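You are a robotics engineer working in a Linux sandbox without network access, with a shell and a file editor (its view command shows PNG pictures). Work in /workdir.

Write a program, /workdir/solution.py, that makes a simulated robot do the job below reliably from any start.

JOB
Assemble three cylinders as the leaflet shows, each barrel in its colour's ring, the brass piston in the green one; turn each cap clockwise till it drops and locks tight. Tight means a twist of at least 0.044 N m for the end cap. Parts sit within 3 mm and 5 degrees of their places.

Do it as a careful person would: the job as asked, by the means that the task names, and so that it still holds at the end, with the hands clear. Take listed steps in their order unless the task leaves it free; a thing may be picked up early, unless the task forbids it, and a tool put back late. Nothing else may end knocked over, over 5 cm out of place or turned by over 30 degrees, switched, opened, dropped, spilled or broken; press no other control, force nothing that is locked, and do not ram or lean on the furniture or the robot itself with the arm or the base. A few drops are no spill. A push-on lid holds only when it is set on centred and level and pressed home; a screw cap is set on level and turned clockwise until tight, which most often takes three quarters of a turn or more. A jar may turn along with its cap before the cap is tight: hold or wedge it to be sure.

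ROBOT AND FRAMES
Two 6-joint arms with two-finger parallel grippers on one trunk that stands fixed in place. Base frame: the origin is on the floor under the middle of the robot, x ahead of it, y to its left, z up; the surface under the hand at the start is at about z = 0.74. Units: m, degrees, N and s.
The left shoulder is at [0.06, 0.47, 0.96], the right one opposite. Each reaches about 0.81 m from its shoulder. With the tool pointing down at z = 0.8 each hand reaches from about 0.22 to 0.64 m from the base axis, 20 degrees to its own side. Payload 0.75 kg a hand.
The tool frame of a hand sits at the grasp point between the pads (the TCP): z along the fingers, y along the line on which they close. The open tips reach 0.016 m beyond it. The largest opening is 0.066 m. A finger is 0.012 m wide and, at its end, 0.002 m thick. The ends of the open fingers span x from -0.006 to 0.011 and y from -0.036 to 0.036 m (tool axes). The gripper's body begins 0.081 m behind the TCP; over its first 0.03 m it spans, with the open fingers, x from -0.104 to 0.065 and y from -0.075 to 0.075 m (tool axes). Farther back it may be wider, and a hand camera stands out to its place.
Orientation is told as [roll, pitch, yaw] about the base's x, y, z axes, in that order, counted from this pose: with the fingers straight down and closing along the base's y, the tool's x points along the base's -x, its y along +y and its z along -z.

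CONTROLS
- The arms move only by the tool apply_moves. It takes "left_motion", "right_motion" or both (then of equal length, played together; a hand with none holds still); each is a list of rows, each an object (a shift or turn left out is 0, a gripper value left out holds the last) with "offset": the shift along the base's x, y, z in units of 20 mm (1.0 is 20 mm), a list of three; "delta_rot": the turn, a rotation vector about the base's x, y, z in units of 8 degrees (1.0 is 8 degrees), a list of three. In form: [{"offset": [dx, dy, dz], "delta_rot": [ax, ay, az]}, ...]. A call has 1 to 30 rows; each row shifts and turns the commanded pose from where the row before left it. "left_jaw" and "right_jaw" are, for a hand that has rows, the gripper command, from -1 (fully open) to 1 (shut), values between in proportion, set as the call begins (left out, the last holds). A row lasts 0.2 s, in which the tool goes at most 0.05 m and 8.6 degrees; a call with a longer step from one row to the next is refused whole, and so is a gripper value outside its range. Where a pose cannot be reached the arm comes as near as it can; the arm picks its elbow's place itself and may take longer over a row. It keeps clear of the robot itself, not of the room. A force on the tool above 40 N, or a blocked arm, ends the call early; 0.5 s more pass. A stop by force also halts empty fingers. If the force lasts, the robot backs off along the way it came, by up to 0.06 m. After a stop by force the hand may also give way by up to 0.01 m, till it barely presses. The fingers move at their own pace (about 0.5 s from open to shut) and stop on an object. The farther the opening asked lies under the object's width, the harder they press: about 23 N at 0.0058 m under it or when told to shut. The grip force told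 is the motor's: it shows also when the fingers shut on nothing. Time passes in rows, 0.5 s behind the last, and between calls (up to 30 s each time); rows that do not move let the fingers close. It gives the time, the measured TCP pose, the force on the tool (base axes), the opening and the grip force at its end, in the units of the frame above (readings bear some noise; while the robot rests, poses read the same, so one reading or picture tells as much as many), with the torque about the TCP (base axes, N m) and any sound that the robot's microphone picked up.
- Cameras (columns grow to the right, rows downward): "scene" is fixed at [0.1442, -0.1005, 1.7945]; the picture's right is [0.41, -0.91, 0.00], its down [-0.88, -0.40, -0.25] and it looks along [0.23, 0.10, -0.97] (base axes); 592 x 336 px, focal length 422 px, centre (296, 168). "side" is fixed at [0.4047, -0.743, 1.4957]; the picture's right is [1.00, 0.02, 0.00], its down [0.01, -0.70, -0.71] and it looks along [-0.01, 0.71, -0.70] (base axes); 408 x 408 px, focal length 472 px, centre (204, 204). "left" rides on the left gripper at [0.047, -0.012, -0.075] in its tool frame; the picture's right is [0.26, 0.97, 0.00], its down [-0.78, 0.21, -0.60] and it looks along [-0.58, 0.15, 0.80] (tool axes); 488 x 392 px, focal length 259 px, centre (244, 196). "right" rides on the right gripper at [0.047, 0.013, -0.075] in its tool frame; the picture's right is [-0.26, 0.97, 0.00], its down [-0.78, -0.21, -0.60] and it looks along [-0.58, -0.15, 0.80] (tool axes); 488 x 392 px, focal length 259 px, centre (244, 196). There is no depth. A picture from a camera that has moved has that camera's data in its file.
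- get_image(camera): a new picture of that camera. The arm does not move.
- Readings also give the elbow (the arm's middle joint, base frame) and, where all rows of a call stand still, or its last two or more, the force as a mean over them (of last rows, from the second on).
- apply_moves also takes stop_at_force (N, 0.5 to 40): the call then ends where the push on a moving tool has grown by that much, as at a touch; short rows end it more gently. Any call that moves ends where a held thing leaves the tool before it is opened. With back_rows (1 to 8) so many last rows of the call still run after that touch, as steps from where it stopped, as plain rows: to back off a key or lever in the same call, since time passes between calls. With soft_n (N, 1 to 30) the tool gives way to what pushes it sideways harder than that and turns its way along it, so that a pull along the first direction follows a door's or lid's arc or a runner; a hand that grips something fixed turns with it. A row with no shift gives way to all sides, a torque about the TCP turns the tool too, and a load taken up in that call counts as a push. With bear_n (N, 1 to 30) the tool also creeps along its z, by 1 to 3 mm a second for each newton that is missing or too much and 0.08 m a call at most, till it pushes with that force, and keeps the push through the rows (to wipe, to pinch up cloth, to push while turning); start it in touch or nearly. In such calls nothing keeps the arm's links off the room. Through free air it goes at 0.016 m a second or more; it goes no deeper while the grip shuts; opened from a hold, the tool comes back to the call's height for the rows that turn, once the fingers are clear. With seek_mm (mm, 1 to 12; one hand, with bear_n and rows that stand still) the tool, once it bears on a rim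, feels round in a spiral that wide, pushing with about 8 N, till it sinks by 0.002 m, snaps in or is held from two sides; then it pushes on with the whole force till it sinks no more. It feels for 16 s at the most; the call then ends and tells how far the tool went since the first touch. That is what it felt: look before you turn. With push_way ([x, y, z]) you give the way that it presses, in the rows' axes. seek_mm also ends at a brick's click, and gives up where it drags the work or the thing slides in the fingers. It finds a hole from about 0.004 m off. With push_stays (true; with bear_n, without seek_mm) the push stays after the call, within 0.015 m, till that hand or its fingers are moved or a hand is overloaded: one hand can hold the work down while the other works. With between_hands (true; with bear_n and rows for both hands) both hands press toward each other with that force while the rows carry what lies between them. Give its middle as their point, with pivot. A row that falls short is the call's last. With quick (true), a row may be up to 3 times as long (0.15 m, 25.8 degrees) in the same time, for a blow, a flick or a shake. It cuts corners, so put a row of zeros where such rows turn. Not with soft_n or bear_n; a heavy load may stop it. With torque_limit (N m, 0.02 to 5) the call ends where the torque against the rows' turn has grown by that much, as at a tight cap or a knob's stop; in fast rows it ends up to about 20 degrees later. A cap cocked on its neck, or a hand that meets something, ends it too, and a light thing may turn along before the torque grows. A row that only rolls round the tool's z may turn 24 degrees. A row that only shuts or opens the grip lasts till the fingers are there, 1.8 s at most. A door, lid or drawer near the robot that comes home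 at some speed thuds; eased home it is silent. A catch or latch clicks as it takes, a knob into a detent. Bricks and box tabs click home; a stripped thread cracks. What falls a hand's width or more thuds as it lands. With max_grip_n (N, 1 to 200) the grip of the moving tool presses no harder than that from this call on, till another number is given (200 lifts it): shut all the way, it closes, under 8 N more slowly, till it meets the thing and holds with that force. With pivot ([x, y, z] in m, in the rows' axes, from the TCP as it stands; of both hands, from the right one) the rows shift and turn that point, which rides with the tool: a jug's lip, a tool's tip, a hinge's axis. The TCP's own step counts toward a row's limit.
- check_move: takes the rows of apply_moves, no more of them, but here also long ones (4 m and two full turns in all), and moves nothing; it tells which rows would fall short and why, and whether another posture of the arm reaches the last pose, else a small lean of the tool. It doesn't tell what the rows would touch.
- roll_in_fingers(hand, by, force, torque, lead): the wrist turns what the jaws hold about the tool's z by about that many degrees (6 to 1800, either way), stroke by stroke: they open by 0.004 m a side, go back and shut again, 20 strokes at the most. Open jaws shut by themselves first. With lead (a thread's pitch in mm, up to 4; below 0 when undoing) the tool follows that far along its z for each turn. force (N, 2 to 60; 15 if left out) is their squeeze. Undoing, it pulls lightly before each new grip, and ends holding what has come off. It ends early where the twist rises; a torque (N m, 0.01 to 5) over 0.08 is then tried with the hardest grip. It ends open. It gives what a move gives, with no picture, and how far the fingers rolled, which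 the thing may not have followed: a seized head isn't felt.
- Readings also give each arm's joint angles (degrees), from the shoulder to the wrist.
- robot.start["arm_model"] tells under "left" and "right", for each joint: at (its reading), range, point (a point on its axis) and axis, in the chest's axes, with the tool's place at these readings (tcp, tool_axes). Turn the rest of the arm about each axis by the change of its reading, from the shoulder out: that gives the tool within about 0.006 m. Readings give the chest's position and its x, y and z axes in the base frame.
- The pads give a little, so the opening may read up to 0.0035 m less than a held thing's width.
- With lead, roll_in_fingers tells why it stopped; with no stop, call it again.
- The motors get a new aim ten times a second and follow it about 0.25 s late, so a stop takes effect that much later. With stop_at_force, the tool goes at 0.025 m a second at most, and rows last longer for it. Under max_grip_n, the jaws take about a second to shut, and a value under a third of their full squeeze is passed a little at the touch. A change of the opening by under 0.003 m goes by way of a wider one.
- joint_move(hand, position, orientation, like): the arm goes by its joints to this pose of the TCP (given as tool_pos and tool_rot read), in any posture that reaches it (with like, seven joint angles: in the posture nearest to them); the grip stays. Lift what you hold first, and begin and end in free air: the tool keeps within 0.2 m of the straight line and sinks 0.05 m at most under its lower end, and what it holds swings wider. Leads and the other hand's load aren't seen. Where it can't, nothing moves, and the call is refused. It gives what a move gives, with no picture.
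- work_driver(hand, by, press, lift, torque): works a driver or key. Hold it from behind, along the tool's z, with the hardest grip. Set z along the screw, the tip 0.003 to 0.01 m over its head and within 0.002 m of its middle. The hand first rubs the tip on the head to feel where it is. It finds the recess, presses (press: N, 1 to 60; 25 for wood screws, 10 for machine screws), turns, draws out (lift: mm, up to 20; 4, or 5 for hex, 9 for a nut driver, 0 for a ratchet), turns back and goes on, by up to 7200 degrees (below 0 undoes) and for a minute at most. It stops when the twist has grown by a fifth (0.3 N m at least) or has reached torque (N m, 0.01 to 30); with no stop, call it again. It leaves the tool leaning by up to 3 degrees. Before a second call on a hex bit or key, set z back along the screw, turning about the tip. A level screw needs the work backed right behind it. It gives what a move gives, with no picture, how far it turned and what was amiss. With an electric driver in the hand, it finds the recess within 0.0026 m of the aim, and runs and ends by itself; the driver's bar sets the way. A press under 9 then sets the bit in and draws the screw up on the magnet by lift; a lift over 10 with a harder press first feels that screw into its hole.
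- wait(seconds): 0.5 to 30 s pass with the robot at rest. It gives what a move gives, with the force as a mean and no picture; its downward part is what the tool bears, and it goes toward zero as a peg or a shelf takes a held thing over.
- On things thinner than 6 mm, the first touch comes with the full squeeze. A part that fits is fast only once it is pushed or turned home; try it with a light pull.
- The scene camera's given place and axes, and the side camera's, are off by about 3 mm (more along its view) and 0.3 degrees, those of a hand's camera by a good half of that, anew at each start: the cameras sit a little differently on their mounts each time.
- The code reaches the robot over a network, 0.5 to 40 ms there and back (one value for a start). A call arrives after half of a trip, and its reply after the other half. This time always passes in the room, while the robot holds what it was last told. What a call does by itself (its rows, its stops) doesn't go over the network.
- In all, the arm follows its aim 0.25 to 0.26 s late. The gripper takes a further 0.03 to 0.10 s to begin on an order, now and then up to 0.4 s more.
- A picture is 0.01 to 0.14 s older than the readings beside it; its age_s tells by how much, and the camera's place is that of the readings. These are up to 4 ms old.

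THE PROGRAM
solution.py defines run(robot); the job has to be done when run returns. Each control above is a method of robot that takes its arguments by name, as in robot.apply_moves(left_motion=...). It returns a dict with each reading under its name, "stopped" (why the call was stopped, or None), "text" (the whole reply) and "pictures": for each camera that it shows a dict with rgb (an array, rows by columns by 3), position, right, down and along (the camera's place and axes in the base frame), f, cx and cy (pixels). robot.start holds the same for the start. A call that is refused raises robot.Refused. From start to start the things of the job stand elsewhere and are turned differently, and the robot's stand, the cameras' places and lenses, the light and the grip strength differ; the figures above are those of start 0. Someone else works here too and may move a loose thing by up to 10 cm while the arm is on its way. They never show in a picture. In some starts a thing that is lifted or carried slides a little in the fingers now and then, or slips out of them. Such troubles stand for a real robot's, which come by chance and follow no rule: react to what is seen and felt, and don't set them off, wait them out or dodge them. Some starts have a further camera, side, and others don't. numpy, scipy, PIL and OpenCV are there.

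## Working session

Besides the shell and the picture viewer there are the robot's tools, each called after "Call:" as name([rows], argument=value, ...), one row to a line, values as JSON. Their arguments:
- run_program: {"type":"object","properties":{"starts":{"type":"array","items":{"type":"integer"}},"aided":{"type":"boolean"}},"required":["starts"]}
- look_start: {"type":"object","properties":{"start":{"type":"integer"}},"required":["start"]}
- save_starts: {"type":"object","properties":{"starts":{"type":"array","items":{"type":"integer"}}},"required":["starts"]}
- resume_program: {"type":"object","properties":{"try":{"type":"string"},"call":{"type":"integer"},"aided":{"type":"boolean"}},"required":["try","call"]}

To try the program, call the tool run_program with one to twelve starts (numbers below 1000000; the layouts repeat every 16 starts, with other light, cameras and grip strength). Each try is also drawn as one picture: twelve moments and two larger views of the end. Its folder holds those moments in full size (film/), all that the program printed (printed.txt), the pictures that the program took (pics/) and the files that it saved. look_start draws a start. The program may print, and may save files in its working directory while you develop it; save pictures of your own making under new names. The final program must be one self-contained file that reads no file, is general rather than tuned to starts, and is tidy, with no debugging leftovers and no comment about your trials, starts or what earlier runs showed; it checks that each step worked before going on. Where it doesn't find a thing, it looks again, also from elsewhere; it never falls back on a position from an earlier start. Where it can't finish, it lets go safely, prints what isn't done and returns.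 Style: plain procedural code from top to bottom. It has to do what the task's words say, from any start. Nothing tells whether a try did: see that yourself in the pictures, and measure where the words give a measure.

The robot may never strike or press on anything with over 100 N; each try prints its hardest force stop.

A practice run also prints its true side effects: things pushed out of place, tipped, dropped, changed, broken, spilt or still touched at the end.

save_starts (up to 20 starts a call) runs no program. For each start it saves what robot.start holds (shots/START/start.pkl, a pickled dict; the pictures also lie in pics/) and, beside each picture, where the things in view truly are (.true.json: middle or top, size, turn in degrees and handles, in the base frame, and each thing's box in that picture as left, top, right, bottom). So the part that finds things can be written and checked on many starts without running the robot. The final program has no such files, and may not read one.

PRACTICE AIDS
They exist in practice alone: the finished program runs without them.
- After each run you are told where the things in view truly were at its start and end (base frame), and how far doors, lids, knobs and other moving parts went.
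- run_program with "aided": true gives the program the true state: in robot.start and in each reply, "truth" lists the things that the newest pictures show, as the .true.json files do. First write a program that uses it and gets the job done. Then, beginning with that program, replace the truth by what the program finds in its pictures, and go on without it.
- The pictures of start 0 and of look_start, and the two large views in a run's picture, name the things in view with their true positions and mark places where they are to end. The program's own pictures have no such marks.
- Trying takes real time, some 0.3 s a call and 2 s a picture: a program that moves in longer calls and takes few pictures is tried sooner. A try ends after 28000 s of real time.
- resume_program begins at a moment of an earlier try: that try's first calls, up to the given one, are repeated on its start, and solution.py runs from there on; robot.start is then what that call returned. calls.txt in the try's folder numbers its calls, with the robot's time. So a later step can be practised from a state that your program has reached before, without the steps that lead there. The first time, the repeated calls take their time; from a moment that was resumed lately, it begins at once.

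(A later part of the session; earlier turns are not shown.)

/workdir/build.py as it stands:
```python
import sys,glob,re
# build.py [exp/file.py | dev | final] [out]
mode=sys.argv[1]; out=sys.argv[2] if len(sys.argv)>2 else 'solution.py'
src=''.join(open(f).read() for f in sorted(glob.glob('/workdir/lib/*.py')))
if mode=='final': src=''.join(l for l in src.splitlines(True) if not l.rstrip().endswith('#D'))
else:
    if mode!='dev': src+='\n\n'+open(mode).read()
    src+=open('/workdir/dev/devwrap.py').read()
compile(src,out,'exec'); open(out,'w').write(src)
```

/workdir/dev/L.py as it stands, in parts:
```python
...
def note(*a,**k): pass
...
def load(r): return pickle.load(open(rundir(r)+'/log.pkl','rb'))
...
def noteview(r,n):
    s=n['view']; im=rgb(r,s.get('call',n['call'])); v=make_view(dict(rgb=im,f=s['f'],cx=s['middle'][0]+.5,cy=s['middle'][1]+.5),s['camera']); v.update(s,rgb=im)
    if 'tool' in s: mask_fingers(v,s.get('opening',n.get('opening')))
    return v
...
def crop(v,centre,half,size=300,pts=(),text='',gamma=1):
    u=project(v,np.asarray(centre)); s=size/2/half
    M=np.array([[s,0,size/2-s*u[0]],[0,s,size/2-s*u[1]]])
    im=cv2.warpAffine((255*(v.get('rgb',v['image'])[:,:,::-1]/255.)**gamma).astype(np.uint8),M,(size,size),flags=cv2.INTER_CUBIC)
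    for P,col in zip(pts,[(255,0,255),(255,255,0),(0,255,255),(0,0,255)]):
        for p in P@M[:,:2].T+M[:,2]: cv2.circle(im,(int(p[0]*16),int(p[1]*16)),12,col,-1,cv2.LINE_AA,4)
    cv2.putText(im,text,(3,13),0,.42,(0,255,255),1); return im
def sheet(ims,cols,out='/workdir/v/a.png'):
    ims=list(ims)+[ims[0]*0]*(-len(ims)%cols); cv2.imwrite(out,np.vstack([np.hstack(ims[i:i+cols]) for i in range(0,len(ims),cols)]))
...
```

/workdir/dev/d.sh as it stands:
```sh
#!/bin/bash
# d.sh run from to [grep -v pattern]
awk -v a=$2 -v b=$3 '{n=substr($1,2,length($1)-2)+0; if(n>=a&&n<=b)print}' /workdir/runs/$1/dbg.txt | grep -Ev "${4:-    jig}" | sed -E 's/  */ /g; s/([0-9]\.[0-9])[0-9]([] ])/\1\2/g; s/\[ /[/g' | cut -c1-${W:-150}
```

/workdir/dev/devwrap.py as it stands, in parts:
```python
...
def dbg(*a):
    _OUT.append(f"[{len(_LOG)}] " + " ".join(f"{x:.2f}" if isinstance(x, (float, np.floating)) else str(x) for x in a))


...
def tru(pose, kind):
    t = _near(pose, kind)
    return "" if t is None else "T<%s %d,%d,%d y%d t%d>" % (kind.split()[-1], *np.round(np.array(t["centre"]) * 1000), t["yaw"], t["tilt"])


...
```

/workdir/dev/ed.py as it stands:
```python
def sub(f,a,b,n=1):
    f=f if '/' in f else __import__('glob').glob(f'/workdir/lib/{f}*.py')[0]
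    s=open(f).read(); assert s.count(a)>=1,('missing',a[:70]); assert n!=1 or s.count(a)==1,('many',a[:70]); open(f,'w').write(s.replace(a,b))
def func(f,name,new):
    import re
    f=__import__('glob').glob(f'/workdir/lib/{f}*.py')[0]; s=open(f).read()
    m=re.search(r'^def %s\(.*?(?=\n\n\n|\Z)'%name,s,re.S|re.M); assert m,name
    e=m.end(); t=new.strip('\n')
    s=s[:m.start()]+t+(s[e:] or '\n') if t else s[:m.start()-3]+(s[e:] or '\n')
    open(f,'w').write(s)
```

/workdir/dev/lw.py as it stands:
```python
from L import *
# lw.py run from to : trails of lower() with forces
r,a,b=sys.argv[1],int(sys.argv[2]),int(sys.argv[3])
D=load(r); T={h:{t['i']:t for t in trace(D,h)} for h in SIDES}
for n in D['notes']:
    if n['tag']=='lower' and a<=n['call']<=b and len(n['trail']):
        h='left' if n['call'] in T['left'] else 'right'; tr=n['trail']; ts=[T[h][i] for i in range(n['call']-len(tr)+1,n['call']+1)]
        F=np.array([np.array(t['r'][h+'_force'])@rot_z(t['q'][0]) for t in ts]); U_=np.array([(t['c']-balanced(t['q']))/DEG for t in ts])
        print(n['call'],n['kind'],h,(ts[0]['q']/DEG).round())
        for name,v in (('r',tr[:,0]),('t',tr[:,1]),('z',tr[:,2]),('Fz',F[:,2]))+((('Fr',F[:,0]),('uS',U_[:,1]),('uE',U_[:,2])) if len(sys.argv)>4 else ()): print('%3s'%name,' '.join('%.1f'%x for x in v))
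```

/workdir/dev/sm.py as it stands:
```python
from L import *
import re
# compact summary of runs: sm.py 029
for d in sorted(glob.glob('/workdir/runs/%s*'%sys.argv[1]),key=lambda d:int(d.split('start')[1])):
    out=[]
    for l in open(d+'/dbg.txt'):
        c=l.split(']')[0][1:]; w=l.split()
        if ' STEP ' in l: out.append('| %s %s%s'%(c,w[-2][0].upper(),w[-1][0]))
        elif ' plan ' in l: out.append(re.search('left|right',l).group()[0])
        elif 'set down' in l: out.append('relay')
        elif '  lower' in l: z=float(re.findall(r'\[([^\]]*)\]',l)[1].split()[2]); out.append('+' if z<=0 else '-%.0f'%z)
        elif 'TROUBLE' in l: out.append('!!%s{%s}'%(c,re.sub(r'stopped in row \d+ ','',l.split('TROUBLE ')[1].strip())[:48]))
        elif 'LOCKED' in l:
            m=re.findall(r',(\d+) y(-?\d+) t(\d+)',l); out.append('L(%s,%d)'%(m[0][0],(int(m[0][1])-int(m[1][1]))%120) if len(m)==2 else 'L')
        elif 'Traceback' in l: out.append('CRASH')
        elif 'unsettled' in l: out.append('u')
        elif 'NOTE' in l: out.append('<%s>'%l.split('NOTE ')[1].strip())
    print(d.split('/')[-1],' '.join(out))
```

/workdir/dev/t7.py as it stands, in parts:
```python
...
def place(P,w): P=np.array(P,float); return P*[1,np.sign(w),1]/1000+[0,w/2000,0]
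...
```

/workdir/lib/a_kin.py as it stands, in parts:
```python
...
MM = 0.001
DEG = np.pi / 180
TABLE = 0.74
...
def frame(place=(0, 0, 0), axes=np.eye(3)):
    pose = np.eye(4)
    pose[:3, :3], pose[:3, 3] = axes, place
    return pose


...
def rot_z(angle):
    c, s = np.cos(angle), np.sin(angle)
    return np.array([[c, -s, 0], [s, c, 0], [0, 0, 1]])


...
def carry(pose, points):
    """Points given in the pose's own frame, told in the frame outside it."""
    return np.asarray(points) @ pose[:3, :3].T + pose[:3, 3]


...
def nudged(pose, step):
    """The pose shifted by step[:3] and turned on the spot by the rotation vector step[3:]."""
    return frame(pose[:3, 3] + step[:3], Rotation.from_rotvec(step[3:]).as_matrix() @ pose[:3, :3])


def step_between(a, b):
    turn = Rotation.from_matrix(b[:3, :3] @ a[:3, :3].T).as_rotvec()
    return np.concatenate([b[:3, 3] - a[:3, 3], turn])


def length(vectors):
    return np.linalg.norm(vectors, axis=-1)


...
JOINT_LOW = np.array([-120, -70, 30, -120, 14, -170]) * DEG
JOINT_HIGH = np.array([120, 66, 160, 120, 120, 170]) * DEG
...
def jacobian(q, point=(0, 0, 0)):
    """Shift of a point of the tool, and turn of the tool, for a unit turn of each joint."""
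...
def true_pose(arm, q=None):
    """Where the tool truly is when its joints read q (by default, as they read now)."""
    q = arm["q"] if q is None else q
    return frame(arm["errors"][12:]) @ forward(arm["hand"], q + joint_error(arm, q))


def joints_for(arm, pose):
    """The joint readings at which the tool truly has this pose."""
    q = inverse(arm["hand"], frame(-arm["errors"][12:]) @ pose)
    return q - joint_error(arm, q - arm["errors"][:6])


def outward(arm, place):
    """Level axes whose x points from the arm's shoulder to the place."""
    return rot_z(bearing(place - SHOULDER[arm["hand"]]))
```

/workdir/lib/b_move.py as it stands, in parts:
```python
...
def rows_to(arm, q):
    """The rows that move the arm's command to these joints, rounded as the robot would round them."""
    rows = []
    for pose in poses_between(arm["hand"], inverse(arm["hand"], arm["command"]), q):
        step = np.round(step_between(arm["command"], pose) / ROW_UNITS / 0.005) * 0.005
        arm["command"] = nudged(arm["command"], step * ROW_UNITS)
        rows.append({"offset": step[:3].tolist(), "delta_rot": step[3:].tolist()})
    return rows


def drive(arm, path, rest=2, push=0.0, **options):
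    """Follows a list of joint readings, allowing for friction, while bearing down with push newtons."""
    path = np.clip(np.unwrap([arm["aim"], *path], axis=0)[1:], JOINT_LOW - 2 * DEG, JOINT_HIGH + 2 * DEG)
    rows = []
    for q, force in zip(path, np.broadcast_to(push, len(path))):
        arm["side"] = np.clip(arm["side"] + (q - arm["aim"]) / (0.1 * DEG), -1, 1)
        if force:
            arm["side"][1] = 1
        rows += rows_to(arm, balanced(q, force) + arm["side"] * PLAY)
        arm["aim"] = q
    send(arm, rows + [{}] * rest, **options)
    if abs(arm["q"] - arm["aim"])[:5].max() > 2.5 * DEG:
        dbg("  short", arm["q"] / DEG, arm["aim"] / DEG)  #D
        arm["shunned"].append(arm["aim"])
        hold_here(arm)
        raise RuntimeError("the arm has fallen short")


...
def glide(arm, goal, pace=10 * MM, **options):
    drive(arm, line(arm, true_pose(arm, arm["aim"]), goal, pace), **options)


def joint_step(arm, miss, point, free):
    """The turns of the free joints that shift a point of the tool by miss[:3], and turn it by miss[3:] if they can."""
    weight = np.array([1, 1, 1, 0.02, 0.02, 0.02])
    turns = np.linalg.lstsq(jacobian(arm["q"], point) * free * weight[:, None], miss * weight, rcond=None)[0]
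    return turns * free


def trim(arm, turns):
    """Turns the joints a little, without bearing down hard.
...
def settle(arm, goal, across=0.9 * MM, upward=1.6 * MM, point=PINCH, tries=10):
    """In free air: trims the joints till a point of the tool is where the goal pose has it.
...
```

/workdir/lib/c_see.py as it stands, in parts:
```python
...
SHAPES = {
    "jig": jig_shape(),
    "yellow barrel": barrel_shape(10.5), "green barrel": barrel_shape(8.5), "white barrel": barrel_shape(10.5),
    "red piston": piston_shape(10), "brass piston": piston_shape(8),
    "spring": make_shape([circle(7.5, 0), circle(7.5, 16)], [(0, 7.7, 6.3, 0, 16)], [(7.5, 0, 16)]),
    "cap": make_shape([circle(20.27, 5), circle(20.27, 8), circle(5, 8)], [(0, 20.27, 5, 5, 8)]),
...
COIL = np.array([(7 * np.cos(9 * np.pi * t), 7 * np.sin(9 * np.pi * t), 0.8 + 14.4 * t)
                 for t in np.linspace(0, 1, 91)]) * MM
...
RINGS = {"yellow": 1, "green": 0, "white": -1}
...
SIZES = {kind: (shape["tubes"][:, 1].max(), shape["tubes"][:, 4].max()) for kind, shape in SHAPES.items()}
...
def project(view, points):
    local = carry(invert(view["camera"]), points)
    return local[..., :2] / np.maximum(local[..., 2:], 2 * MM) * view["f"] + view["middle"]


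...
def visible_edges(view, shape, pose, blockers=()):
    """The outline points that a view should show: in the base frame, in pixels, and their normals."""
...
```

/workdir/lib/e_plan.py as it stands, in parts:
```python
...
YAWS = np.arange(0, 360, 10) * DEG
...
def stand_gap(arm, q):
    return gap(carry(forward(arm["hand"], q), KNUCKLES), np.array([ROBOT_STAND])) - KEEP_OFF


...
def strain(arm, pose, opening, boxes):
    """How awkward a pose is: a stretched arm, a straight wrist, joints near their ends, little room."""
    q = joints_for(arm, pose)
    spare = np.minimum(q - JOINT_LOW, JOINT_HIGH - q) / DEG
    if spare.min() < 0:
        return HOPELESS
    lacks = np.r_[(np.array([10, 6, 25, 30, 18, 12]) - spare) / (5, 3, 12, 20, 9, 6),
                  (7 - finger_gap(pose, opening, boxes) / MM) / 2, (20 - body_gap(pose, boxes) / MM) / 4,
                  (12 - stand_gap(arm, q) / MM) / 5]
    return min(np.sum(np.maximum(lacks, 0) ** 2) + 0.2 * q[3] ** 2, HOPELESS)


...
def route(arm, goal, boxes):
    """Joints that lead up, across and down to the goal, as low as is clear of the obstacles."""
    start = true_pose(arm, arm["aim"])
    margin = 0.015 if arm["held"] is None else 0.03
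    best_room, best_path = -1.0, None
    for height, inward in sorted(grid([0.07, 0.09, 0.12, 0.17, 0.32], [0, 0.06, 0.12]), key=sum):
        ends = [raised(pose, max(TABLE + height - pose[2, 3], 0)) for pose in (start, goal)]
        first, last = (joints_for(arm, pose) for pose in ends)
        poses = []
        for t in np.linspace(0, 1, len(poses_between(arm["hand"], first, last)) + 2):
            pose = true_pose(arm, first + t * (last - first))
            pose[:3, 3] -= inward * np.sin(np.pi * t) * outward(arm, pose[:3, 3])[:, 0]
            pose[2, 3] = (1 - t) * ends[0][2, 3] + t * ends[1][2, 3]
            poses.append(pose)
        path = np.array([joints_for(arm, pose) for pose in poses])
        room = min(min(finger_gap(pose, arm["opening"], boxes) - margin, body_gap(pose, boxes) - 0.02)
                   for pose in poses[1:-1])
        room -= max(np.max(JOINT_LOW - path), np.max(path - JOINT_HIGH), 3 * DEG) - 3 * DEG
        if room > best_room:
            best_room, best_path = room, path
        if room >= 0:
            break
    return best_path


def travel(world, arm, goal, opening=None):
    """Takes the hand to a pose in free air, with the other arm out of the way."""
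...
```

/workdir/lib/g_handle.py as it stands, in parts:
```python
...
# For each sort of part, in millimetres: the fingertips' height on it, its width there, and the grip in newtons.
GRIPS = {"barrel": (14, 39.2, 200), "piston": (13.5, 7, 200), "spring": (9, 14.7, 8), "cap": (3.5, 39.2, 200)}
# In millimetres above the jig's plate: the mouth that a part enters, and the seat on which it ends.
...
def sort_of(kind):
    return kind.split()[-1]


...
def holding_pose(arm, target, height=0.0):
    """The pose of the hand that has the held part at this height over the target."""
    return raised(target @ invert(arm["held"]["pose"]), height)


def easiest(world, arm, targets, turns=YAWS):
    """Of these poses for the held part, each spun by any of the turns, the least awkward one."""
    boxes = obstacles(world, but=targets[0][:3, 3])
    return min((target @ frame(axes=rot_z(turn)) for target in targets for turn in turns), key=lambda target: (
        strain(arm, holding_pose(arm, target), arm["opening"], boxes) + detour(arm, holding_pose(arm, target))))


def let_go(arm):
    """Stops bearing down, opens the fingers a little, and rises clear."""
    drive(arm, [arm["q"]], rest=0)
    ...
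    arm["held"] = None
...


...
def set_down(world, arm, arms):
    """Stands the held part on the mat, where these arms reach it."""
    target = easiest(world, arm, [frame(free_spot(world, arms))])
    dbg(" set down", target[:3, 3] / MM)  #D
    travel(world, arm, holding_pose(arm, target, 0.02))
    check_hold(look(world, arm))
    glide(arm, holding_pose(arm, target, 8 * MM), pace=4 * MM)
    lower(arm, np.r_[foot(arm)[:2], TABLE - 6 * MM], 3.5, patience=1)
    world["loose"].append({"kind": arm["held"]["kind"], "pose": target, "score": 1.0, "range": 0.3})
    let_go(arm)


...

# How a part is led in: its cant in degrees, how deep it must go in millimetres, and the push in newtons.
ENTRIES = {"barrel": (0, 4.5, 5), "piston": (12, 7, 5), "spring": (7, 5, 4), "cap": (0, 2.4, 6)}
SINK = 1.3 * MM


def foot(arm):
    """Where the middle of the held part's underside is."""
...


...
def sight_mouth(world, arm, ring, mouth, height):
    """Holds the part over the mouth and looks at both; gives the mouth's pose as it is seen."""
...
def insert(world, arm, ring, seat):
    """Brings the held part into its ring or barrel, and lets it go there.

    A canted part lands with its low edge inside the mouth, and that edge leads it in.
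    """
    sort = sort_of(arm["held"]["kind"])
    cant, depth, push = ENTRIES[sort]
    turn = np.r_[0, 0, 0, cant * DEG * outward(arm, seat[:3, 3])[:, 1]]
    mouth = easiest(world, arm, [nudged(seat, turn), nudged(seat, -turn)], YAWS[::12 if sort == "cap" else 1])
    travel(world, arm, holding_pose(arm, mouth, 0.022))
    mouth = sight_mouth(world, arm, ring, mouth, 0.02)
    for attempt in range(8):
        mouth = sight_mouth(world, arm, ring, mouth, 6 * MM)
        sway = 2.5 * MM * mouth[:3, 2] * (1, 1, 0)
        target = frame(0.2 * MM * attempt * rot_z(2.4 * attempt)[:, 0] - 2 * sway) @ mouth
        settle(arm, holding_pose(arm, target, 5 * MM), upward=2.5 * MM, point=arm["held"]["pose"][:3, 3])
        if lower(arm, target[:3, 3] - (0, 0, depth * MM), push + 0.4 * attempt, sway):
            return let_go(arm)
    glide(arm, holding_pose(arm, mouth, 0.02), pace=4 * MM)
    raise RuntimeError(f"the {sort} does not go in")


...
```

```bash
cd /workdir; cat > /tmp/e1.py <<'E'
import sys; sys.path.insert(0,'/workdir/dev')
from ed import *
sub('e','(12 - stand_gap(arm, q) / MM) / 5]','(12 - stand_gap(arm, q) / MM) / 4,\n                  [4 - length(q - failed) / (10 * DEG) for failed in arm["shunned"]]]')
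sub('e','''        first, last = (joints_for(arm, pose) for pose in ends)
''','''        first, last = (within_range([joints_for(arm, low), joints_for(arm, high)])[1]
                       for low, high in zip((start, goal), ends))
''')
sub('e','path = np.array([joints_for(arm, pose) for pose in poses])','path = np.unwrap([joints_for(arm, pose) for pose in poses], axis=0)')
sub('b','''    path = np.clip(np.unwrap([arm["aim"], *path], axis=0)[1:], JOINT_LOW - 2 * DEG, JOINT_HIGH + 2 * DEG)
    rows = []
    for q, force in zip(path, np''','''    rows = []
    for q, force in zip(within_range([arm["aim"], *path])[1:], np''')
sub('b','''def drive(''','''def within_range(path):
    """A list of joint readings, with each joint held at its end where the path would pass that."""
    return np.clip(np.unwrap(path, axis=0), JOINT_LOW - 2 * DEG, JOINT_HIGH + 2 * DEG)


def drive(''')
sub('g','''# How a part is led in: its cant in degrees, how deep it must go in millimetres, and the push in newtons.
ENTRIES = {"barrel": (0, 4.5, 5), "piston": (12, 7, 5), "spring": (7, 5, 4), "cap": (0, 2.4, 6)}
SINK = 1.3 * MM
''','''# How a part is led in: its cant in degrees, and how deep it must go in millimetres.
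ENTRIES = {"barrel": (0, 4.5), "piston": (12, 7), "spring": (0, 7.5), "cap": (0, 2.8)}
SINK = 1.3 * MM
TOUCH = 2.6
''')
func('g','lower','''
def lower(arm, place, sway=np.zeros(3), patience=12):
    """Lowers the held part's foot to a place with a light push; tells whether it got there.

    While the part stands on something, it is rubbed to and fro and urged aside by sway, for patience steps.
    """
    first, sunk, rubs, aside = true_pose(arm), 0.5 * MM, 0, np.zeros(3)
    trail = []  #D
    for _ in range(25 + patience):
        start, before = foot(arm), aside
        if arm["push"] > TOUCH and sunk < 0.5 * MM:
            rubs += 1
            aside = rubs * sway + (0.6 + 0.1 * rubs) * MM * rot_z(2.6 * rubs)[:, 0]
        if start[2] <= place[2] or rubs > patience or length((place - start)[:2]) > 6 * MM:
            break
        miss = 0.35 * (place + before - start) + aside - before
        miss = np.r_[miss[:2], -np.clip(sunk, 0, SINK), 0, 0, step_between(true_pose(arm), first)[5]]
        turns = joint_step(arm, miss, arm["held"]["pose"][:3, 3], np.array([0, 1, 0, 1, 1, 1]))
        turns[1] = -SINK * np.clip((TOUCH + 1 - arm["push"]) / 2.5, 0.01, 1) / jacobian(arm["q"])[2, 1]
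        trim(arm, turns)
        sunk = start[2] - foot(arm)[2]
        trail.append(np.r_[(foot(arm) - place) @ outward(arm, place) / MM, rubs])  #D
    note("lower", trail=np.array(trail), kind=arm["held"]["kind"], place=place)  #D
    dbg("  lower", len(trail), (foot(arm) - place) / MM, rubs, tru(frame(foot(arm)), arm["held"]["kind"]))  #D
    return foot(arm)[2] <= place[2]
''')
sub('g','lower(arm, np.r_[foot(arm)[:2], TABLE - 6 * MM], 3.5, patience=1)','lower(arm, np.r_[foot(arm)[:2], TABLE - 6 * MM], patience=1)')
sub('g','cant, depth, push = ENTRIES','cant, depth = ENTRIES')
sub('g','depth * MM), push + 0.4 * attempt, sway)','depth * MM), sway)')
sub('g','"spring": (9, 14.7, 8)','"spring": (9.5, 14.7, 8)')
E
python3 /tmp/e1.py; cat > exp/x.py <<'E'
STEPS = [(ring + " barrel", ring) for ring in RINGS] + [("brass piston", "green"), ("spring", "green")] + [("cap", ring) for ring in RINGS]


def insert(world, arm, ring, seat):
    sort = sort_of(arm["held"]["kind"])
    cant, depth = ENTRIES[sort]
    turn = np.r_[0, 0, 0, cant * DEG * outward(arm, seat[:3, 3])[:, 1]]
    mouth = easiest(world, arm, [nudged(seat, turn), nudged(seat, -turn)], YAWS[::12 if sort == "cap" else 1])
    travel(world, arm, holding_pose(arm, mouth, 0.022))
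    mouth = sight_mouth(world, arm, ring, mouth, 0.02)
    for attempt in range(10):
        mouth = sight_mouth(world, arm, ring, mouth, 6 * MM)
        sway = 2.5 * MM * mouth[:3, 2] * (1, 1, 0)
        target = frame(- 2 * sway) @ mouth
        settle(arm, holding_pose(arm, target, 5 * MM), upward=2.5 * MM, point=arm["held"]["pose"][:3, 3])
        if lower(arm, target[:3, 3] - (0, 0, depth * MM), sway) and (attempt >= 4 or sort in ("barrel", "piston")):
            return let_go(arm)
    glide(arm, holding_pose(arm, mouth, 0.02), pace=4 * MM)
    raise RuntimeError(f"the {sort} does not go in")
ATTEMPTS = 3
E
python3 build.py exp/x.py
```

```text
(no output)
```

Call:
run_program(starts=[0,2,5,6], aided=true)

```text
start 0: the program ran to its end; ended at 1581 s after 1775 calls; force stops 0; side effects: w cap white is still touched; picture: runs/031_start0/film.png
truly, at the start (base frame, m): wide-bore barrel middle [0.414, 0.263, 0.752], turned 66.0 degrees; large piston middle [0.331, -0.089, 0.751], turned -131.0 degrees; coil spring middle [0.522, -0.215, 0.748], turned 28.0 degrees; narrow-bore barrel middle [0.373, 0.155, 0.752], turned 6.0 degrees; small piston middle [0.389, -0.115, 0.751], turned -68.0 degrees; coil spring middle [0.65, -0.359, 0.748], turned 99.0 degrees; wide-bore barrel middle [0.388, 0.06, 0.752], turned 67.0 degrees; large piston middle [0.544, -0.128, 0.751], turned 85.0 degrees; coil spring middle [0.563, -0.186, 0.748], turned -47.0 degrees; end cap middle [0.398, -0.223, 0.764], turned -102.0 degrees; end cap middle [0.386, -0.28, 0.764], turned -67.0 degrees; end cap middle [0.374, -0.337, 0.764], turned -32.0 degrees; red tape gun middle [0.459, 0.419, 0.769], turned 10.0 degrees; cap stand middle [0.386,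 -0.28, 0.752], turned -102.0 degrees
truly, at the end (base frame, m): wide-bore barrel middle [0.47, 0.0, 0.766], turned -179.0 degrees; large piston middle [0.331, -0.089, 0.751], turned -131.0 degrees; coil spring middle [0.522, -0.215, 0.748], turned 28.0 degrees; narrow-bore barrel middle [0.47, -0.08, 0.766], turned 123.0 degrees; small piston middle [0.47, -0.08, 0.767], turned -78.0 degrees; coil spring middle [0.65, -0.359, 0.748], turned 99.0 degrees; wide-bore barrel middle [0.47, -0.161, 0.766], turned 47.0 degrees; large piston middle [0.544, -0.128, 0.751], turned 85.0 degrees; coil spring middle [0.469, -0.076, 0.786], turned -162.0 degrees; end cap middle [0.48, -0.288, 0.752], turned 65.0 degrees; end cap middle [0.385, -0.28, 0.764], turned -66.0 degrees; end cap middle [0.359, -0.446, 1.027], turned -130.0 degrees; red tape gun middle [0.459, 0.419, 0.769], turned 10.0 degrees; black lead middle [0.378, -0.575, 0.743]; cap stand middle [0.385, -0.28, 0.752], turned -101.0 degrees; small parts tray middle [0.52, -0.318, 0.744], turned -90.0 degrees
truly, parts that move: brown carton right wall turns from 90 (shut) to 0 (open) degrees: 2 at the start, 2 to 2 on the way, 2 at the end; brown carton back bottom flap turns from 90 (shut) to 0 (open) degrees: 0 at the start, 0 to 0 on the way, 0 at the end; brown carton back wall turns from 90 (shut) to 0 (open) degrees: 178 at the start, 178 to 178 on the way, 178 at the end; brown carton right bottom flap turns from 90 (shut) to 0 (open) degrees: -0 at the start, -0 to -0 on the way, -0 at the end
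Stopped: the cap for the yellow ring could not be fitted
Not done: the cap for the yellow ring
Not done: the cap for the green ring
Not done: the cap for the white ring
calls 1775 real 1087 cpu 61

start 2: the program ran to its end; ended at 1260 s after 1348 calls; force stops 0; side effects: w cap green is still touched; picture: runs/031_start2/film.png
truly, at the start (base frame, m): wide-bore barrel middle [0.375, 0.156, 0.752], turned 2.0 degrees; large piston middle [0.595, -0.12, 0.751], turned -62.0 degrees; narrow-bore barrel middle [0.383, -0.021, 0.752], turned 120.0 degrees; small piston middle [0.563, -0.043, 0.751], turned 163.0 degrees; coil spring middle [0.645, -0.236, 0.748], turned 140.0 degrees; wide-bore barrel middle [0.536, 0.131, 0.752], turned 111.0 degrees; large piston middle [0.591, 0.092, 0.751], turned -151.0 degrees; coil spring middle [0.325, -0.093, 0.748], turned 35.0 degrees; end cap middle [0.43, -0.177, 0.764], turned -96.0 degrees; end cap middle [0.424, -0.235, 0.764], turned -61.0 degrees; end cap middle [0.419, -0.293, 0.764], turned -26.0 degrees; cap stand middle [0.424, -0.235, 0.752], turned -96.0 degrees; small parts tray middle [0.52, -0.225, 0.744], turned -90.0 degrees
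truly, at the end (base frame, m): wide-bore barrel middle [0.469, 0.1, 0.766], turned -128.0 degrees; large piston middle [0.595, -0.12, 0.751], turned -62.0 degrees; narrow-bore barrel middle [0.47, 0.02, 0.766], turned 126.0 degrees; small piston middle [0.47, 0.019, 0.767], turned -154.0 degrees; coil spring middle [0.645, -0.236, 0.748], turned 140.0 degrees; wide-bore barrel middle [0.469, -0.06, 0.766], turned 53.0 degrees; large piston middle [0.591, 0.092, 0.751], turned -151.0 degrees; coil spring middle [0.47, 0.02, 0.769], turned -110.0 degrees; end cap middle [0.43, -0.177, 0.764], turned -96.0 degrees; end cap middle [0.359, 0.444, 1.025], turned 56.0 degrees; end cap middle [0.419, -0.293, 0.764], turned -26.0 degrees; black lead middle [0.378, -0.475, 0.743]; red tape gun middle [0.459, 0.519, 0.769], turned 10.0 degrees; black plug middle [0.505, -0.451, 0.746], turned -90.0 degrees; black plug middle [0.505, -0.499, 0.746], turned -90.0 degrees; blue lead middle [0.378, -0.625, 0.743]
truly, parts that move: brown carton right wall turns from 90 (shut) to 0 (open) degrees: 2 at the start, 2 to 2 on the way, 2 at the end
Stopped: the cap for the yellow ring could not be fitted
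Not done: the cap for the yellow ring
Not done: the cap for the green ring
Not done: the cap for the white ring
calls 1348 real 865 cpu 43

start 5: the program ran to its end; ended at 1453 s after 1561 calls; force stops 0; side effects: w cap white is still touched; picture: runs/031_start5/film.png
truly, at the start (base frame, m): wide-bore barrel middle [0.343, 0.224, 0.752], turned -179.0 degrees; large piston middle [0.312, 0.042, 0.751], turned -76.0 degrees; coil spring middle [0.258, 0.035, 0.748], turned -170.0 degrees; narrow-bore barrel middle [0.268, -0.063, 0.752], turned 143.0 degrees; small piston middle [0.349, -0.025, 0.751], turned 125.0 degrees; coil spring middle [0.247, -0.256, 0.748], turned 125.0 degrees; wide-bore barrel middle [0.288, 0.156, 0.752], turned 125.0 degrees; large piston middle [0.467, 0.199, 0.751], turned -134.0 degrees; coil spring middle [0.296, -0.28, 0.748], turned -106.0 degrees; end cap middle [0.377, -0.173, 0.764], turned -101.0 degrees; end cap middle [0.366, -0.23, 0.764], turned -66.0 degrees; end cap middle [0.355, -0.287, 0.764], turned -31.0 degrees; cap stand middle [0.366, -0.23, 0.752], turned -101.0 degrees; small parts tray middle [0.47, -0.225, 0.744], turned -90.0 degrees
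truly, at the end (base frame, m): wide-bore barrel middle [0.42, 0.1, 0.766], turned -132.0 degrees; large piston middle [0.312, 0.042, 0.751], turned -76.0 degrees; coil spring middle [0.258, 0.035, 0.748], turned -170.0 degrees; narrow-bore barrel middle [0.42, 0.019, 0.766], turned 20.0 degrees; small piston middle [0.42, 0.019, 0.767], turned -146.0 degrees; coil spring middle [0.42, 0.019, 0.769], turned 1.0 degrees; wide-bore barrel middle [0.42, -0.06, 0.766], turned 107.0 degrees; large piston middle [0.467, 0.199, 0.751], turned -134.0 degrees; coil spring middle [0.296, -0.28, 0.748], turned -106.0 degrees; end cap middle [0.42, 0.1, 0.779], turned -131.0 degrees; end cap middle [0.365, -0.232, 0.764], turned -65.0 degrees; end cap middle [0.351, -0.44, 1.029], turned -36.0 degrees; red tape gun middle [0.409, 0.519, 0.769], turned 10.0 degrees; black lead middle [0.328, -0.475, 0.743]; blue plug middle [0.455, -0.601, 0.746], turned -90.0 degrees; blue lead middle [0.328, -0.625, 0.743]
truly, parts that move: brown carton right wall turns from 90 (shut) to 0 (open) degrees: 2 at the start, 2 to 2 on the way, 2 at the end
Stopped: the cap for the green ring could not be fitted
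Not done: the cap for the green ring
Not done: the cap for the white ring
calls 1561 real 1032 cpu 47

start 6: the program ran to its end; ended at 1254 s after 1358 calls; force stops 0; side effects: w cap green is still touched; picture: runs/031_start6/film.png
truly, at the start (base frame, m): wide-bore barrel middle [0.586, -0.059, 0.752], turned 178.0 degrees; large piston middle [0.525, -0.108, 0.751], turned 75.0 degrees; coil spring middle [0.41, 0.045, 0.748], turned 141.0 degrees; narrow-bore barrel middle [0.308, -0.073, 0.752], turned -87.0 degrees; small piston middle [0.387, -0.298, 0.751], turned 52.0 degrees; coil spring middle [0.418, -0.175, 0.748], turned 9.0 degrees; wide-bore barrel middle [0.351, 0.045, 0.752], turned -71.0 degrees; large piston middle [0.723, -0.351, 0.751], turned -25.0 degrees; end cap middle [0.324, -0.173, 0.764], turned -101.0 degrees; end cap middle [0.313, -0.23, 0.764], turned -66.0 degrees; end cap middle [0.302, -0.287, 0.764], turned -31.0 degrees; small parts tray middle [0.52, -0.325, 0.744], turned -90.0 degrees; cap stand middle [0.313, -0.23, 0.752], turned -101.0 degrees; black plug middle [0.505, -0.551, 0.746], turned -90.0 degrees; black lead middle [0.378, -0.575, 0.743]; black plug middle [0.505, -0.599, 0.746], turned -90.0 degrees
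truly, at the end (base frame, m): wide-bore barrel middle [0.47, 0.0, 0.766], turned -168.0 degrees; large piston middle [0.542, -0.201, 0.751], turned 75.0 degrees; coil spring middle [0.41, 0.045, 0.748], turned 141.0 degrees; narrow-bore barrel middle [0.47, -0.08, 0.766], turned 163.0 degrees; small piston middle [0.469, -0.081, 0.767], turned -4.0 degrees; coil spring middle [0.418, -0.175, 0.748], turned 9.0 degrees; wide-bore barrel middle [0.47, -0.16, 0.766], turned -91.0 degrees; large piston middle [0.723, -0.351, 0.751], turned -25.0 degrees; end cap middle [0.322, -0.175, 0.764], turned -101.0 degrees; end cap middle [0.355, -0.441, 1.025], turned 126.0 degrees; end cap middle [0.48, -0.297, 0.752], turned 22.0 degrees; red tape gun middle [0.459, 0.419, 0.769], turned 10.0 degrees; black lead middle [0.378, -0.575, 0.743]; black plug middle [0.505, -0.551, 0.746], turned -90.0 degrees; small parts tray middle [0.521, -0.323, 0.744], turned -91.0 degrees; black plug middle [0.505, -0.599, 0.746], turned -90.0 degrees
truly, parts that move: brown carton right wall turns from 90 (shut) to 0 (open) degrees: 2 at the start, 2 to 2 on the way, 2 at the end; brown carton right bottom flap turns from 90 (shut) to 0 (open) degrees: -0 at the start, -0 to -0 on the way, -0 at the end; brown carton back bottom flap turns from 90 (shut) to 0 (open) degrees: 0 at the start, 0 to 0 on the way, 0 at the end; brown carton back wall turns from 90 (shut) to 0 (open) degrees: 178 at the start, 178 to 178 on the way, 178 at the end; brown carton back top flap turns from 90 (shut) to 0 (open) degrees: 0 at the start, 0 to 0 on the way, 0 at the end
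Stopped: the cap for the yellow ring could not be fitted
Not done: the cap for the yellow ring
Not done: the cap for the green ring
Not done: the cap for the white ring
calls 1358 real 876 cpu 52
```

```bash
cd /workdir/dev; python3 sm.py 031 | cut -c1-520; for s in 0 2 5 6; do grep -E "lug error|gap error" ../runs/031_start$s/dbg.txt | cut -c1-40 | tr '\n' ' '; echo; done
```

```text
031_start0 | 40 By l + | 72 Bg l u + | 113 Bw r + | 148 Pg r + | 179 Sg r -0 -0 -0 -0 -0 -0 -1 -1 -0 -0 !!529{the spring does not go in} | 529 Sg relay -11 r -1 -1 -1 -1 -1 -1 -1 -1 -1 -1 !!868{the spring does not go in} | 868 Sg relay -7 r + + + + + | 1011 Cy r -3 -3 -3 -3 -2 -2 -2 -2 -2 -2 !!1366{the cap does not go in} | 1366 Cy relay -15 !!1376{the cap is not where it was} | 1376 Cy r -2 -3 -3 u -2 -3 -3 -4 -3 -4 -3 !!1774{the cap does not go in}
031_start2 | 40 By l + | 83 Bg l + | 123 Bw l + | 163 Pg r + | 204 Sg r + + + + + | 331 Cy r -3 -1 -5 -1 -1 -1 -1 -1 u -1 -1 !!777{the cap does not go in} | 777 Cy relay -8 l -2 -3 -3 -2 -3 -3 -3 -3 -3 -3 !!1051{the cap does not go in} | 1051 Cy relay -6 l -2 -2 -2 -2 -2 -2 -2 -2 -2 -2 !!1346{the cap does not go in}
031_start5 | 40 By l + | 79 Bg r + | 117 Bw r + | 152 Pg r + | 190 Sg r + + + + + | 308 Cy r -1 + -7 -8 + | 464 Cy L(779,1) | 509 Cg r -2 -3 -3 -2 -1 -2 -2 -2 -2 -2 !!844{the cap does not go in} | 844 Cg relay -6 r -3 -3 -3 -3 -3 -3 -3 -4 -3 -3 !!1209{the cap does not go in} | 1209 Cg relay -6 r -2 -3 -3 -3 -3 -3 -3 -3 -3 -3 !!1560{the cap does not go in}
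031_start6 | 40 By r + | 82 Bg r + | 121 Bw r + | 153 Pg r + | 190 Sg r + + + + -2 u -1 u -1 -0 u -1 -1 !!488{the spring does not go in} | 488 Sg relay -9 r + + + + + | 607 Cy r -2 -2 -2 -3 -2 -2 -1 -1 -1 -1 !!999{the cap does not go in} | 999 Cy relay -14 !!1010{the cap is not where it was} | 1010 Cy r -2 -3 -2 -2 -3 -3 -3 -2 -3 -2 !!1357{the cap does not go in}
[1011]   gap error 0.03 [1013]   lug error 6.00 [1381]   lug error 5.00 
[331]   gap error 0.81 [333]   lug error 7.00 [789]   lug error -59.00 [1065]   lug error -43.00 
[308]   gap error 1.19 [310]   lug error 3.00 [512]   lug error 7.00 [861]   lug error -41.00 [1225]   lug error 53.00 
[607]   gap error -1.46 [609]   lug error 3.00 [1015]   lug error 8.00 
```

```bash
cd /workdir/dev; python3 lw.py 031_start5 540 600 | cut -c1-170;  ./d.sh 031_start5 509 660 '    jig|axis'; python3 lw.py 031_start0 200 240 | cut -c1-170
```

```text
565 cap right [ 57.  51.  62. -12.  50.  41.]
  r 2.0 1.7 0.8 -2.7 1.0 0.6 -1.1 0.1 -0.1 0.3 0.4 1.4 1.2 1.8 1.1 1.4 1.1 1.6 0.4 0.7 0.9 0.6 1.7 0.3 1.4 2.0 2.0
  t 0.4 0.3 -0.5 0.0 0.3 -0.1 -0.1 -0.5 -0.7 -0.7 -0.5 -0.7 -0.9 -1.0 -0.9 -0.9 -0.5 -0.9 -0.4 -0.4 -0.5 -0.5 -0.8 -0.6 -1.2 -1.3 -1.4
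  z 7.2 7.2 6.6 2.4 3.2 3.1 2.2 2.5 2.2 2.2 2.0 2.2 2.0 2.1 2.0 2.1 2.0 2.1 1.9 1.6 1.6 1.6 2.0 1.9 1.8 1.9 1.9
 Fz 0.3 1.5 0.8 1.6 0.4 1.0 3.4 1.2 2.0 2.1 2.9 3.0 3.3 3.9 3.1 4.0 4.5 4.0 2.4 3.5 3.9 2.0 2.9 2.7 2.3 1.9 3.0
590 cap right [ 57.  51.  62. -11.  50.  40.]
  r -0.1 -0.0 -1.9 2.1 -0.5 -0.4 2.1 0.6 -0.1 0.4 -0.4 0.1 -0.1 0.4 0.1 0.5 1.8 0.3 0.4 0.3 2.5 1.8
  t -0.8 -0.1 0.2 0.0 -0.3 -0.4 0.6 -0.1 0.3 -0.4 0.2 0.0 0.3 0.0 0.3 -0.2 0.7 -0.4 0.0 -0.1 -0.6 -1.2
  z 6.4 6.2 2.4 3.5 2.6 2.5 3.1 2.8 2.6 2.7 2.7 2.7 2.6 2.6 2.5 2.5 2.7 2.6 2.3 2.5 3.1 2.7
 Fz 0.7 1.3 0.6 0.9 2.5 3.6 1.0 2.2 2.7 1.8 2.8 3.4 3.2 2.9 3.8 3.9 3.7 3.2 2.7 2.9 1.6 3.0
[509] LOCKED yellow T<cap 420,100,779 y-131 t0> T<barrel 420,100,766 y-132 t0>
[509] STEP cap green
[512] examine cap 0.8 [-5.7 -4.8 -1.5] lean 0.2 T<cap 355,-289,764 y-31 t0>
[512] lug error 7.00
[512] plan cap [357.2 -293.5 758.7] right tilt 20.0 yaw 180.0 cost 6.7 True
[515] examine cap 0.7 [0.4 2.6 0.7] lean 0.2 T<cap 355,-289,764 y-31 t0>
[517] examine cap 0.8 [-0.9 -0.2 0.0] lean 0.4 T<cap 355,-289,764 y-31 t0>
[527] at grip [0.0 -0.2 -0.5 -0.0 -0.1 0.5]
[528] closed 38.40
[530] held 0.8 [-0.9 -0.4 -0.6 1.2 -0.3 -0.4] lean 1.3 T<cap 352,-289,794 y-31 t2>
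[533] held 0.8 [-0.7 -0.4 -0.6 1.1 -0.3 -0.3] lean 0.1 T<cap 418,21,803 y175 t1>
[535] held 0.6 [-0.6 -0.4 -0.7 1.1 -0.3 -0.4] lean 0.3 T<cap 418,20,790 y175 t1>
[565] lower 27 [2.3 0.7 1.9] 13 T<cap 421,20,782 y175 t1>
[567] held 0.7 [-0.5 -0.3 -0.9 1.2 -0.1 -0.4] lean 0.5 T<cap 419,19,784 y175 t1>
[590] lower 22 [2.0 0.7 2.6] 13 T<cap 421,20,783 y174 t1>
[592] held 0.6 [-0.5 -0.4 -0.8 1.2 -0.3 -0.4] lean 0.0 T<cap 418,19,785 y175 t1>
[620] lower 24 [2.6 1.4 2.6] 13 T<cap 422,20,783 y174 t1>
[622] held 0.6 [-0.4 -0.4 -1.0 1.2 -0.0 -0.4] lean 0.7 T<cap 418,18,786 y175 t1>
[651] lower 26 [1.6 0.1 1.8] 13 T<cap 421,19,782 y176 t1>
[653] held 0.7 [-0.5 -0.4 -0.8 1.1 -0.2 -0.4] lean 0.2 T<cap 421,18,785 y175 t1>
229 spring right [ 41.  41.  79.  11.  43. 145.]
  r 1.0 0.8 -1.3 1.1 0.3 0.4 -1.2 -1.8 0.0 0.9 1.1 1.1 0.2 0.4 0.7 1.8 0.8 0.3 0.5 0.0 0.2 0.8 1.3 1.1 1.0 1.3 0.0 0.1 -0.0 -0.5 0.2
  t -0.1 0.2 0.4 -0.3 -0.2 -0.4 -0.7 0.4 0.5 0.5 0.8 1.0 0.6 0.8 0.7 0.3 0.7 0.4 1.0 -0.0 0.4 0.6 0.7 0.3 0.0 -0.2 0.3 0.5 0.5 0.7 0.3
  z 14.2 13.3 10.4 11.0 9.6 8.9 6.6 5.7 5.7 5.8 5.9 5.8 5.5 5.6 5.6 5.5 5.3 5.2 5.1 4.9 3.6 2.9 2.2 1.7 1.3 1.0 0.5 0.6 0.5 0.6 0.5
 Fz 0.7 0.5 0.9 0.2 0.3 0.5 0.2 1.6 1.6 3.6 1.1 2.9 5.7 3.9 3.9 3.7 3.9 2.7 3.5 3.1 1.0 1.0 1.7 2.9 1.7 3.0 1.5 2.2 2.6 2.9 4.0
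```

```bash
cd /workdir/dev; cat > t30.py <<'E'
from L import *
ims=[]
for r,tag,calls,half in (('031_start5','lugs',(512,861),62),('031_start5','seated',(79,308),55),('031_start5','axis',(533,535),75)):
    D=load(r)
    for c in calls:
        n=min((n for n in D['notes'] if n['tag']==tag),key=lambda n:abs(n['call']-c)); v=noteview(r,n); k,p=n['fits'][0]
        ims.append(crop(v,carry(p,(0,0,SIZES[k][1]*.8)),half,400,text=f'{n["call"]} {tag}',gamma=.6))
sheet(ims,3)
D=load('031_start5')
for c in (440,460,464,509,565): print(c,[(t['name'][:8],t['yaw'],t['centre'][2]) for t in D['log'][c-1][2]['truth'] if t['name'] in('end cap','wide-bore barrel','narrow-bore barrel') and t['centre'][1]>0])
E
python3 t30.py
```

```text
440 [('wide-bor', 10.0, 0.774), ('narrow-b', 10.0, 0.766), ('end cap', 54.0, 0.787)]
460 [('wide-bor', 9.0, 0.766), ('narrow-b', 10.0, 0.766), ('end cap', 52.0, 0.779)]
464 [('wide-bor', 6.0, 0.766), ('narrow-b', 10.0, 0.766), ('end cap', 49.0, 0.779)]
509 [('wide-bor', -132.0, 0.766), ('narrow-b', 10.0, 0.766), ('end cap', -131.0, 0.779)]
565 [('wide-bor', -132.0, 0.766), ('narrow-b', 14.0, 0.767), ('end cap', -131.0, 0.779), ('end cap', 175.0, 0.782)]
```

View /workdir/v/a.png

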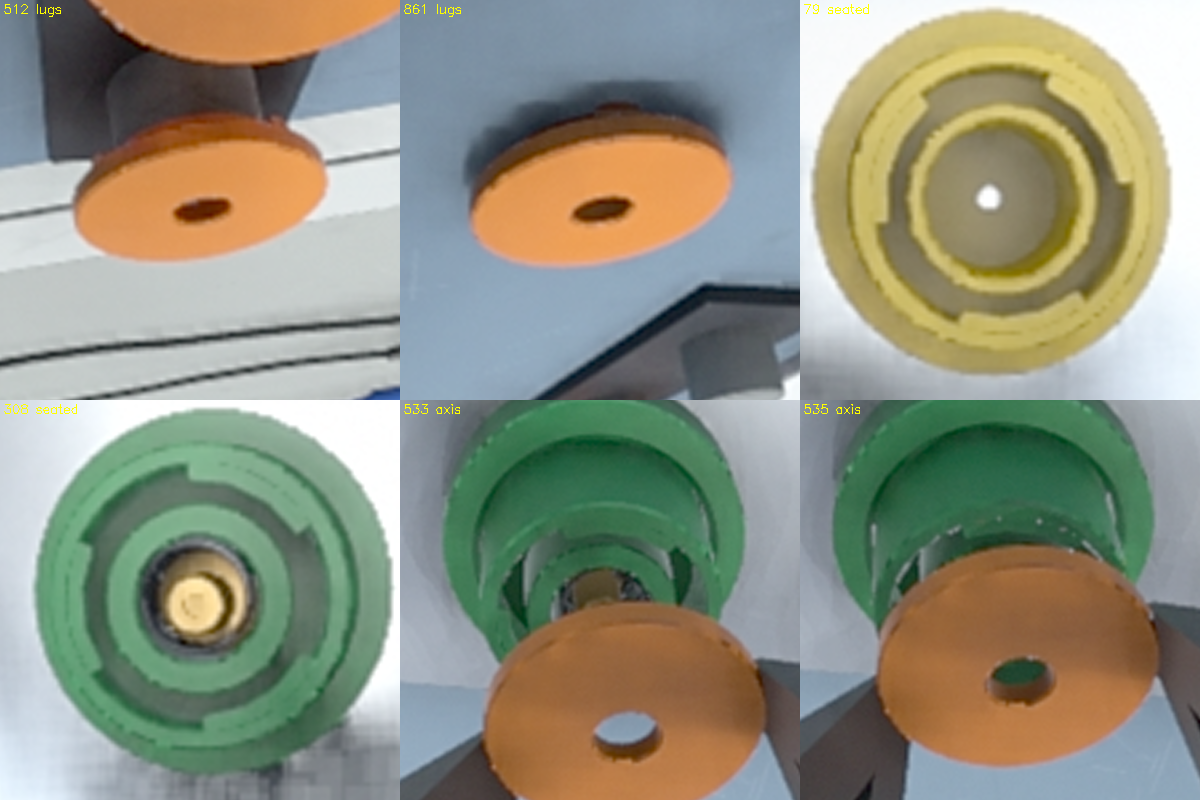

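```bash
cd /workdir/dev; cat > tt.py <<'E'
from L import *
# tt.py run name from to [x y]: true trail of the thing nearest the working hand
r,name,a,b=sys.argv[1],sys.argv[2],int(sys.argv[3]),int(sys.argv[4]); D=load(r); last=None; out=[]
for i in range(a,min(b,len(D['log']))+1):
    n,k,R=D['log'][i-1]
    if isinstance(R,str) or 'left_tool_pos' not in R: continue
    h='left' if 'left_motion' in k or k.get('hand')=='left' else 'right'
    at=np.array([float(sys.argv[5]),float(sys.argv[6]),760])/1000 if len(sys.argv)>5 else np.array(R[h+'_tool_pos'])
    c=[t for t in R.get('truth',[]) if name in t['name'] and 'stand' not in t['name']]
    if not c: continue
    t=min(c,key=lambda t:length(t['centre']-at)); s='%d,%d,%d y%d t%d'%(*np.round(np.array(t['centre'])*1000),t['yaw'],t['tilt'])
    if s!=last: out.append('%d:%s w%.0f'%(i,s,R[h+'_grip_width']*1000))
    last=s
print(' | '.join(out))
E
python3 tt.py 031_start0 spring 1000 1012; ./d.sh 031_start0 975 1011 '    jig|axis'; ./d.sh 031_start0 179 260 '    jig|axis'
```

```text
1000:469,-79,787 y-161 t3 w15 | 1001:469,-78,786 y-163 t3 w15 | 1002:469,-78,786 y-161 t3 w15 | 1003:469,-77,786 y-162 t3 w15 | 1004:469,-77,786 y-161 t2 w15 | 1005:468,-77,786 y-163 t3 w15 | 1006:469,-77,786 y-161 t3 w15 | 1007:469,-77,786 y-162 t4 w15 | 1008:469,-76,786 y-162 t7 w23 | 1012:522,-215,748 y28 t0 w66
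[986] lower 20 [0.6 0.4 -0.1] 8 T<spring 470,-78,786 y-161 t3>
[988] held 0.3 [-2.8 -0.0 0.1 -0.0 3. 0.0] lean 4.0 T<spring 467,-78,794 y-162 t3>
[1006] lower 16 [-0.1 1.0 -0.0] 3 T<spring 469,-77,786 y-161 t3>
[1011] SEATED spring green 0.2 [0.6 0.2 0.0] T<spring 469,-76,786 y-162 t7>
[1011] gap error 0.03
[1011] STEP cap yellow
[179] SEATED brass piston green 0.8 [-0.0 -0.1 -0.0] T<piston 470,-80,767 y-78 t0>
[179] STEP spring green
[179] plan spring [561.4 -182.7 740. ] right tilt -20.0 yaw 230.0 cost 0.0 True
[182] examine spring 0.8 [-0.8 -0.7 0.0] lean 0.0 T<spring 563,-186,748 y-47 t0>
[184] examine spring 0.7 [-0.5 -0.4 0. ] lean 0.2 T<spring 563,-186,748 y-47 t0>
[188] at grip [-0.7 0.1 -0.9 -0.0 -0.1 0.5]
[189] closed 14.60
[191] held 0.7 [-1.0 -0.1 0. 0. 0. 0. ] lean 0.3 T<spring 561,-186,774 y-47 t1>
[194] held 0.3 [-1.0 -0.1 0. 0. 0. 0. ] lean 4.6 T<spring 469,-79,806 y-31 t1>
[196] held 0.2 [-1.0 -0.1 0. 0. 0. 0. ] lean 1.9 T<spring 469,-79,794 y-31 t0>
[229] lower 31 [-0.0 0.3 0.5 ] 13 T<spring 470,-79,780 y-34 t0>
[231] held 0.2 [-1.0 -0.1 0. 0. 0. 0. ] lean 3.6 T<spring 469,-80,791 y-34 t1>
```

```bash
cd /workdir/dev; cat > pk.py <<'E'
from L import *
# pk.py half run:tag:call ... : crops, raw above and with the fit below
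half=int(sys.argv[1]); A=[];B=[]
for a in sys.argv[2:]:
    w=a.split(':')
    if len(w)==3: r=w[0]; D=load(r)
    tag,c=w[-2],int(w[-1])
    n=min((n for n in D['notes'] if n['tag']==tag),key=lambda n:abs(n['call']-c)); v=noteview(r,n); k,p=n['fits'][0]
    pts=[project(v,carry(p,COIL)) if k=='spring' else visible_edges(v,SHAPES[k],p)[1][::2]]
    S=int(os.environ.get('S',200)); at=carry(p,(0,0,SIZES[k][1]*.6))
    A.append(crop(v,at,half,S,text=f'{n["call"]} {tag}',gamma=.8)); B.append(crop(v,at,half,S,pts,gamma=.8))
sheet(A+([] if os.environ.get('RAW') else B),min(len(A),6) if os.environ.get('RAW') else len(A))
E
python3 pk.py 45 031_start0:held:191 held:194 held:231 held:895 held:988 seated:1011; ./d.sh 031_start0 868 945 '    jig|axis'
```

```text
[868] TROUBLE the spring does not go in
[868] STEP spring green
[868] set down [476. -284. 740.]
[870] held 0.6 [0.4 -0.1 0.1 -0. 4. 0.0] lean 3.2 T<spring 478,-286,774 y-95 t1>
[877] lower 6 [0.0 0.7 6.8] 2 T<spring 479,-284,756 y-96 t2>
[880] plan spring [476. -284. 740.] right tilt -20.0 yaw 10.0 cost 0.0 True
[882] examine spring 0.7 [-0.9 0.5 0. ] lean 0.0 T<spring 478,-285,756 y-96 t0>
[884] examine spring 0.7 [-0.4 -0.1 0.0] lean 0.1 T<spring 478,-285,756 y-96 t0>
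[891] at grip [0.5 -0.8 -0.2 0.5 0. -0.8]
[892] closed 14.70
[894] held 0.5 [-2.0 -0.2 0.1 -0.0 4. 0.0] lean 4.9 T<spring 477,-287,782 y-93 t1>
[897] held 0.4 [-3.5 -0.0 0.2 -0.0 4.9 0.0] lean 1.1 T<spring 469,-77,813 y-162 t4>
[899] held 0.4 [-3.5 -0.0 0.3 -0.0 8.9 0.0] lean 4.1 T<spring 469,-79,798 y-162 t5>
[926] lower 24 [1.8 1.4 -0.0] 11 T<spring 469,-76,786 y-160 t6>
[928] held 0.4 [-3.9 -0.0 0.2 -0.0 4.9 0.0] lean 4.0 T<spring 468,-79,795 y-162 t8>
```

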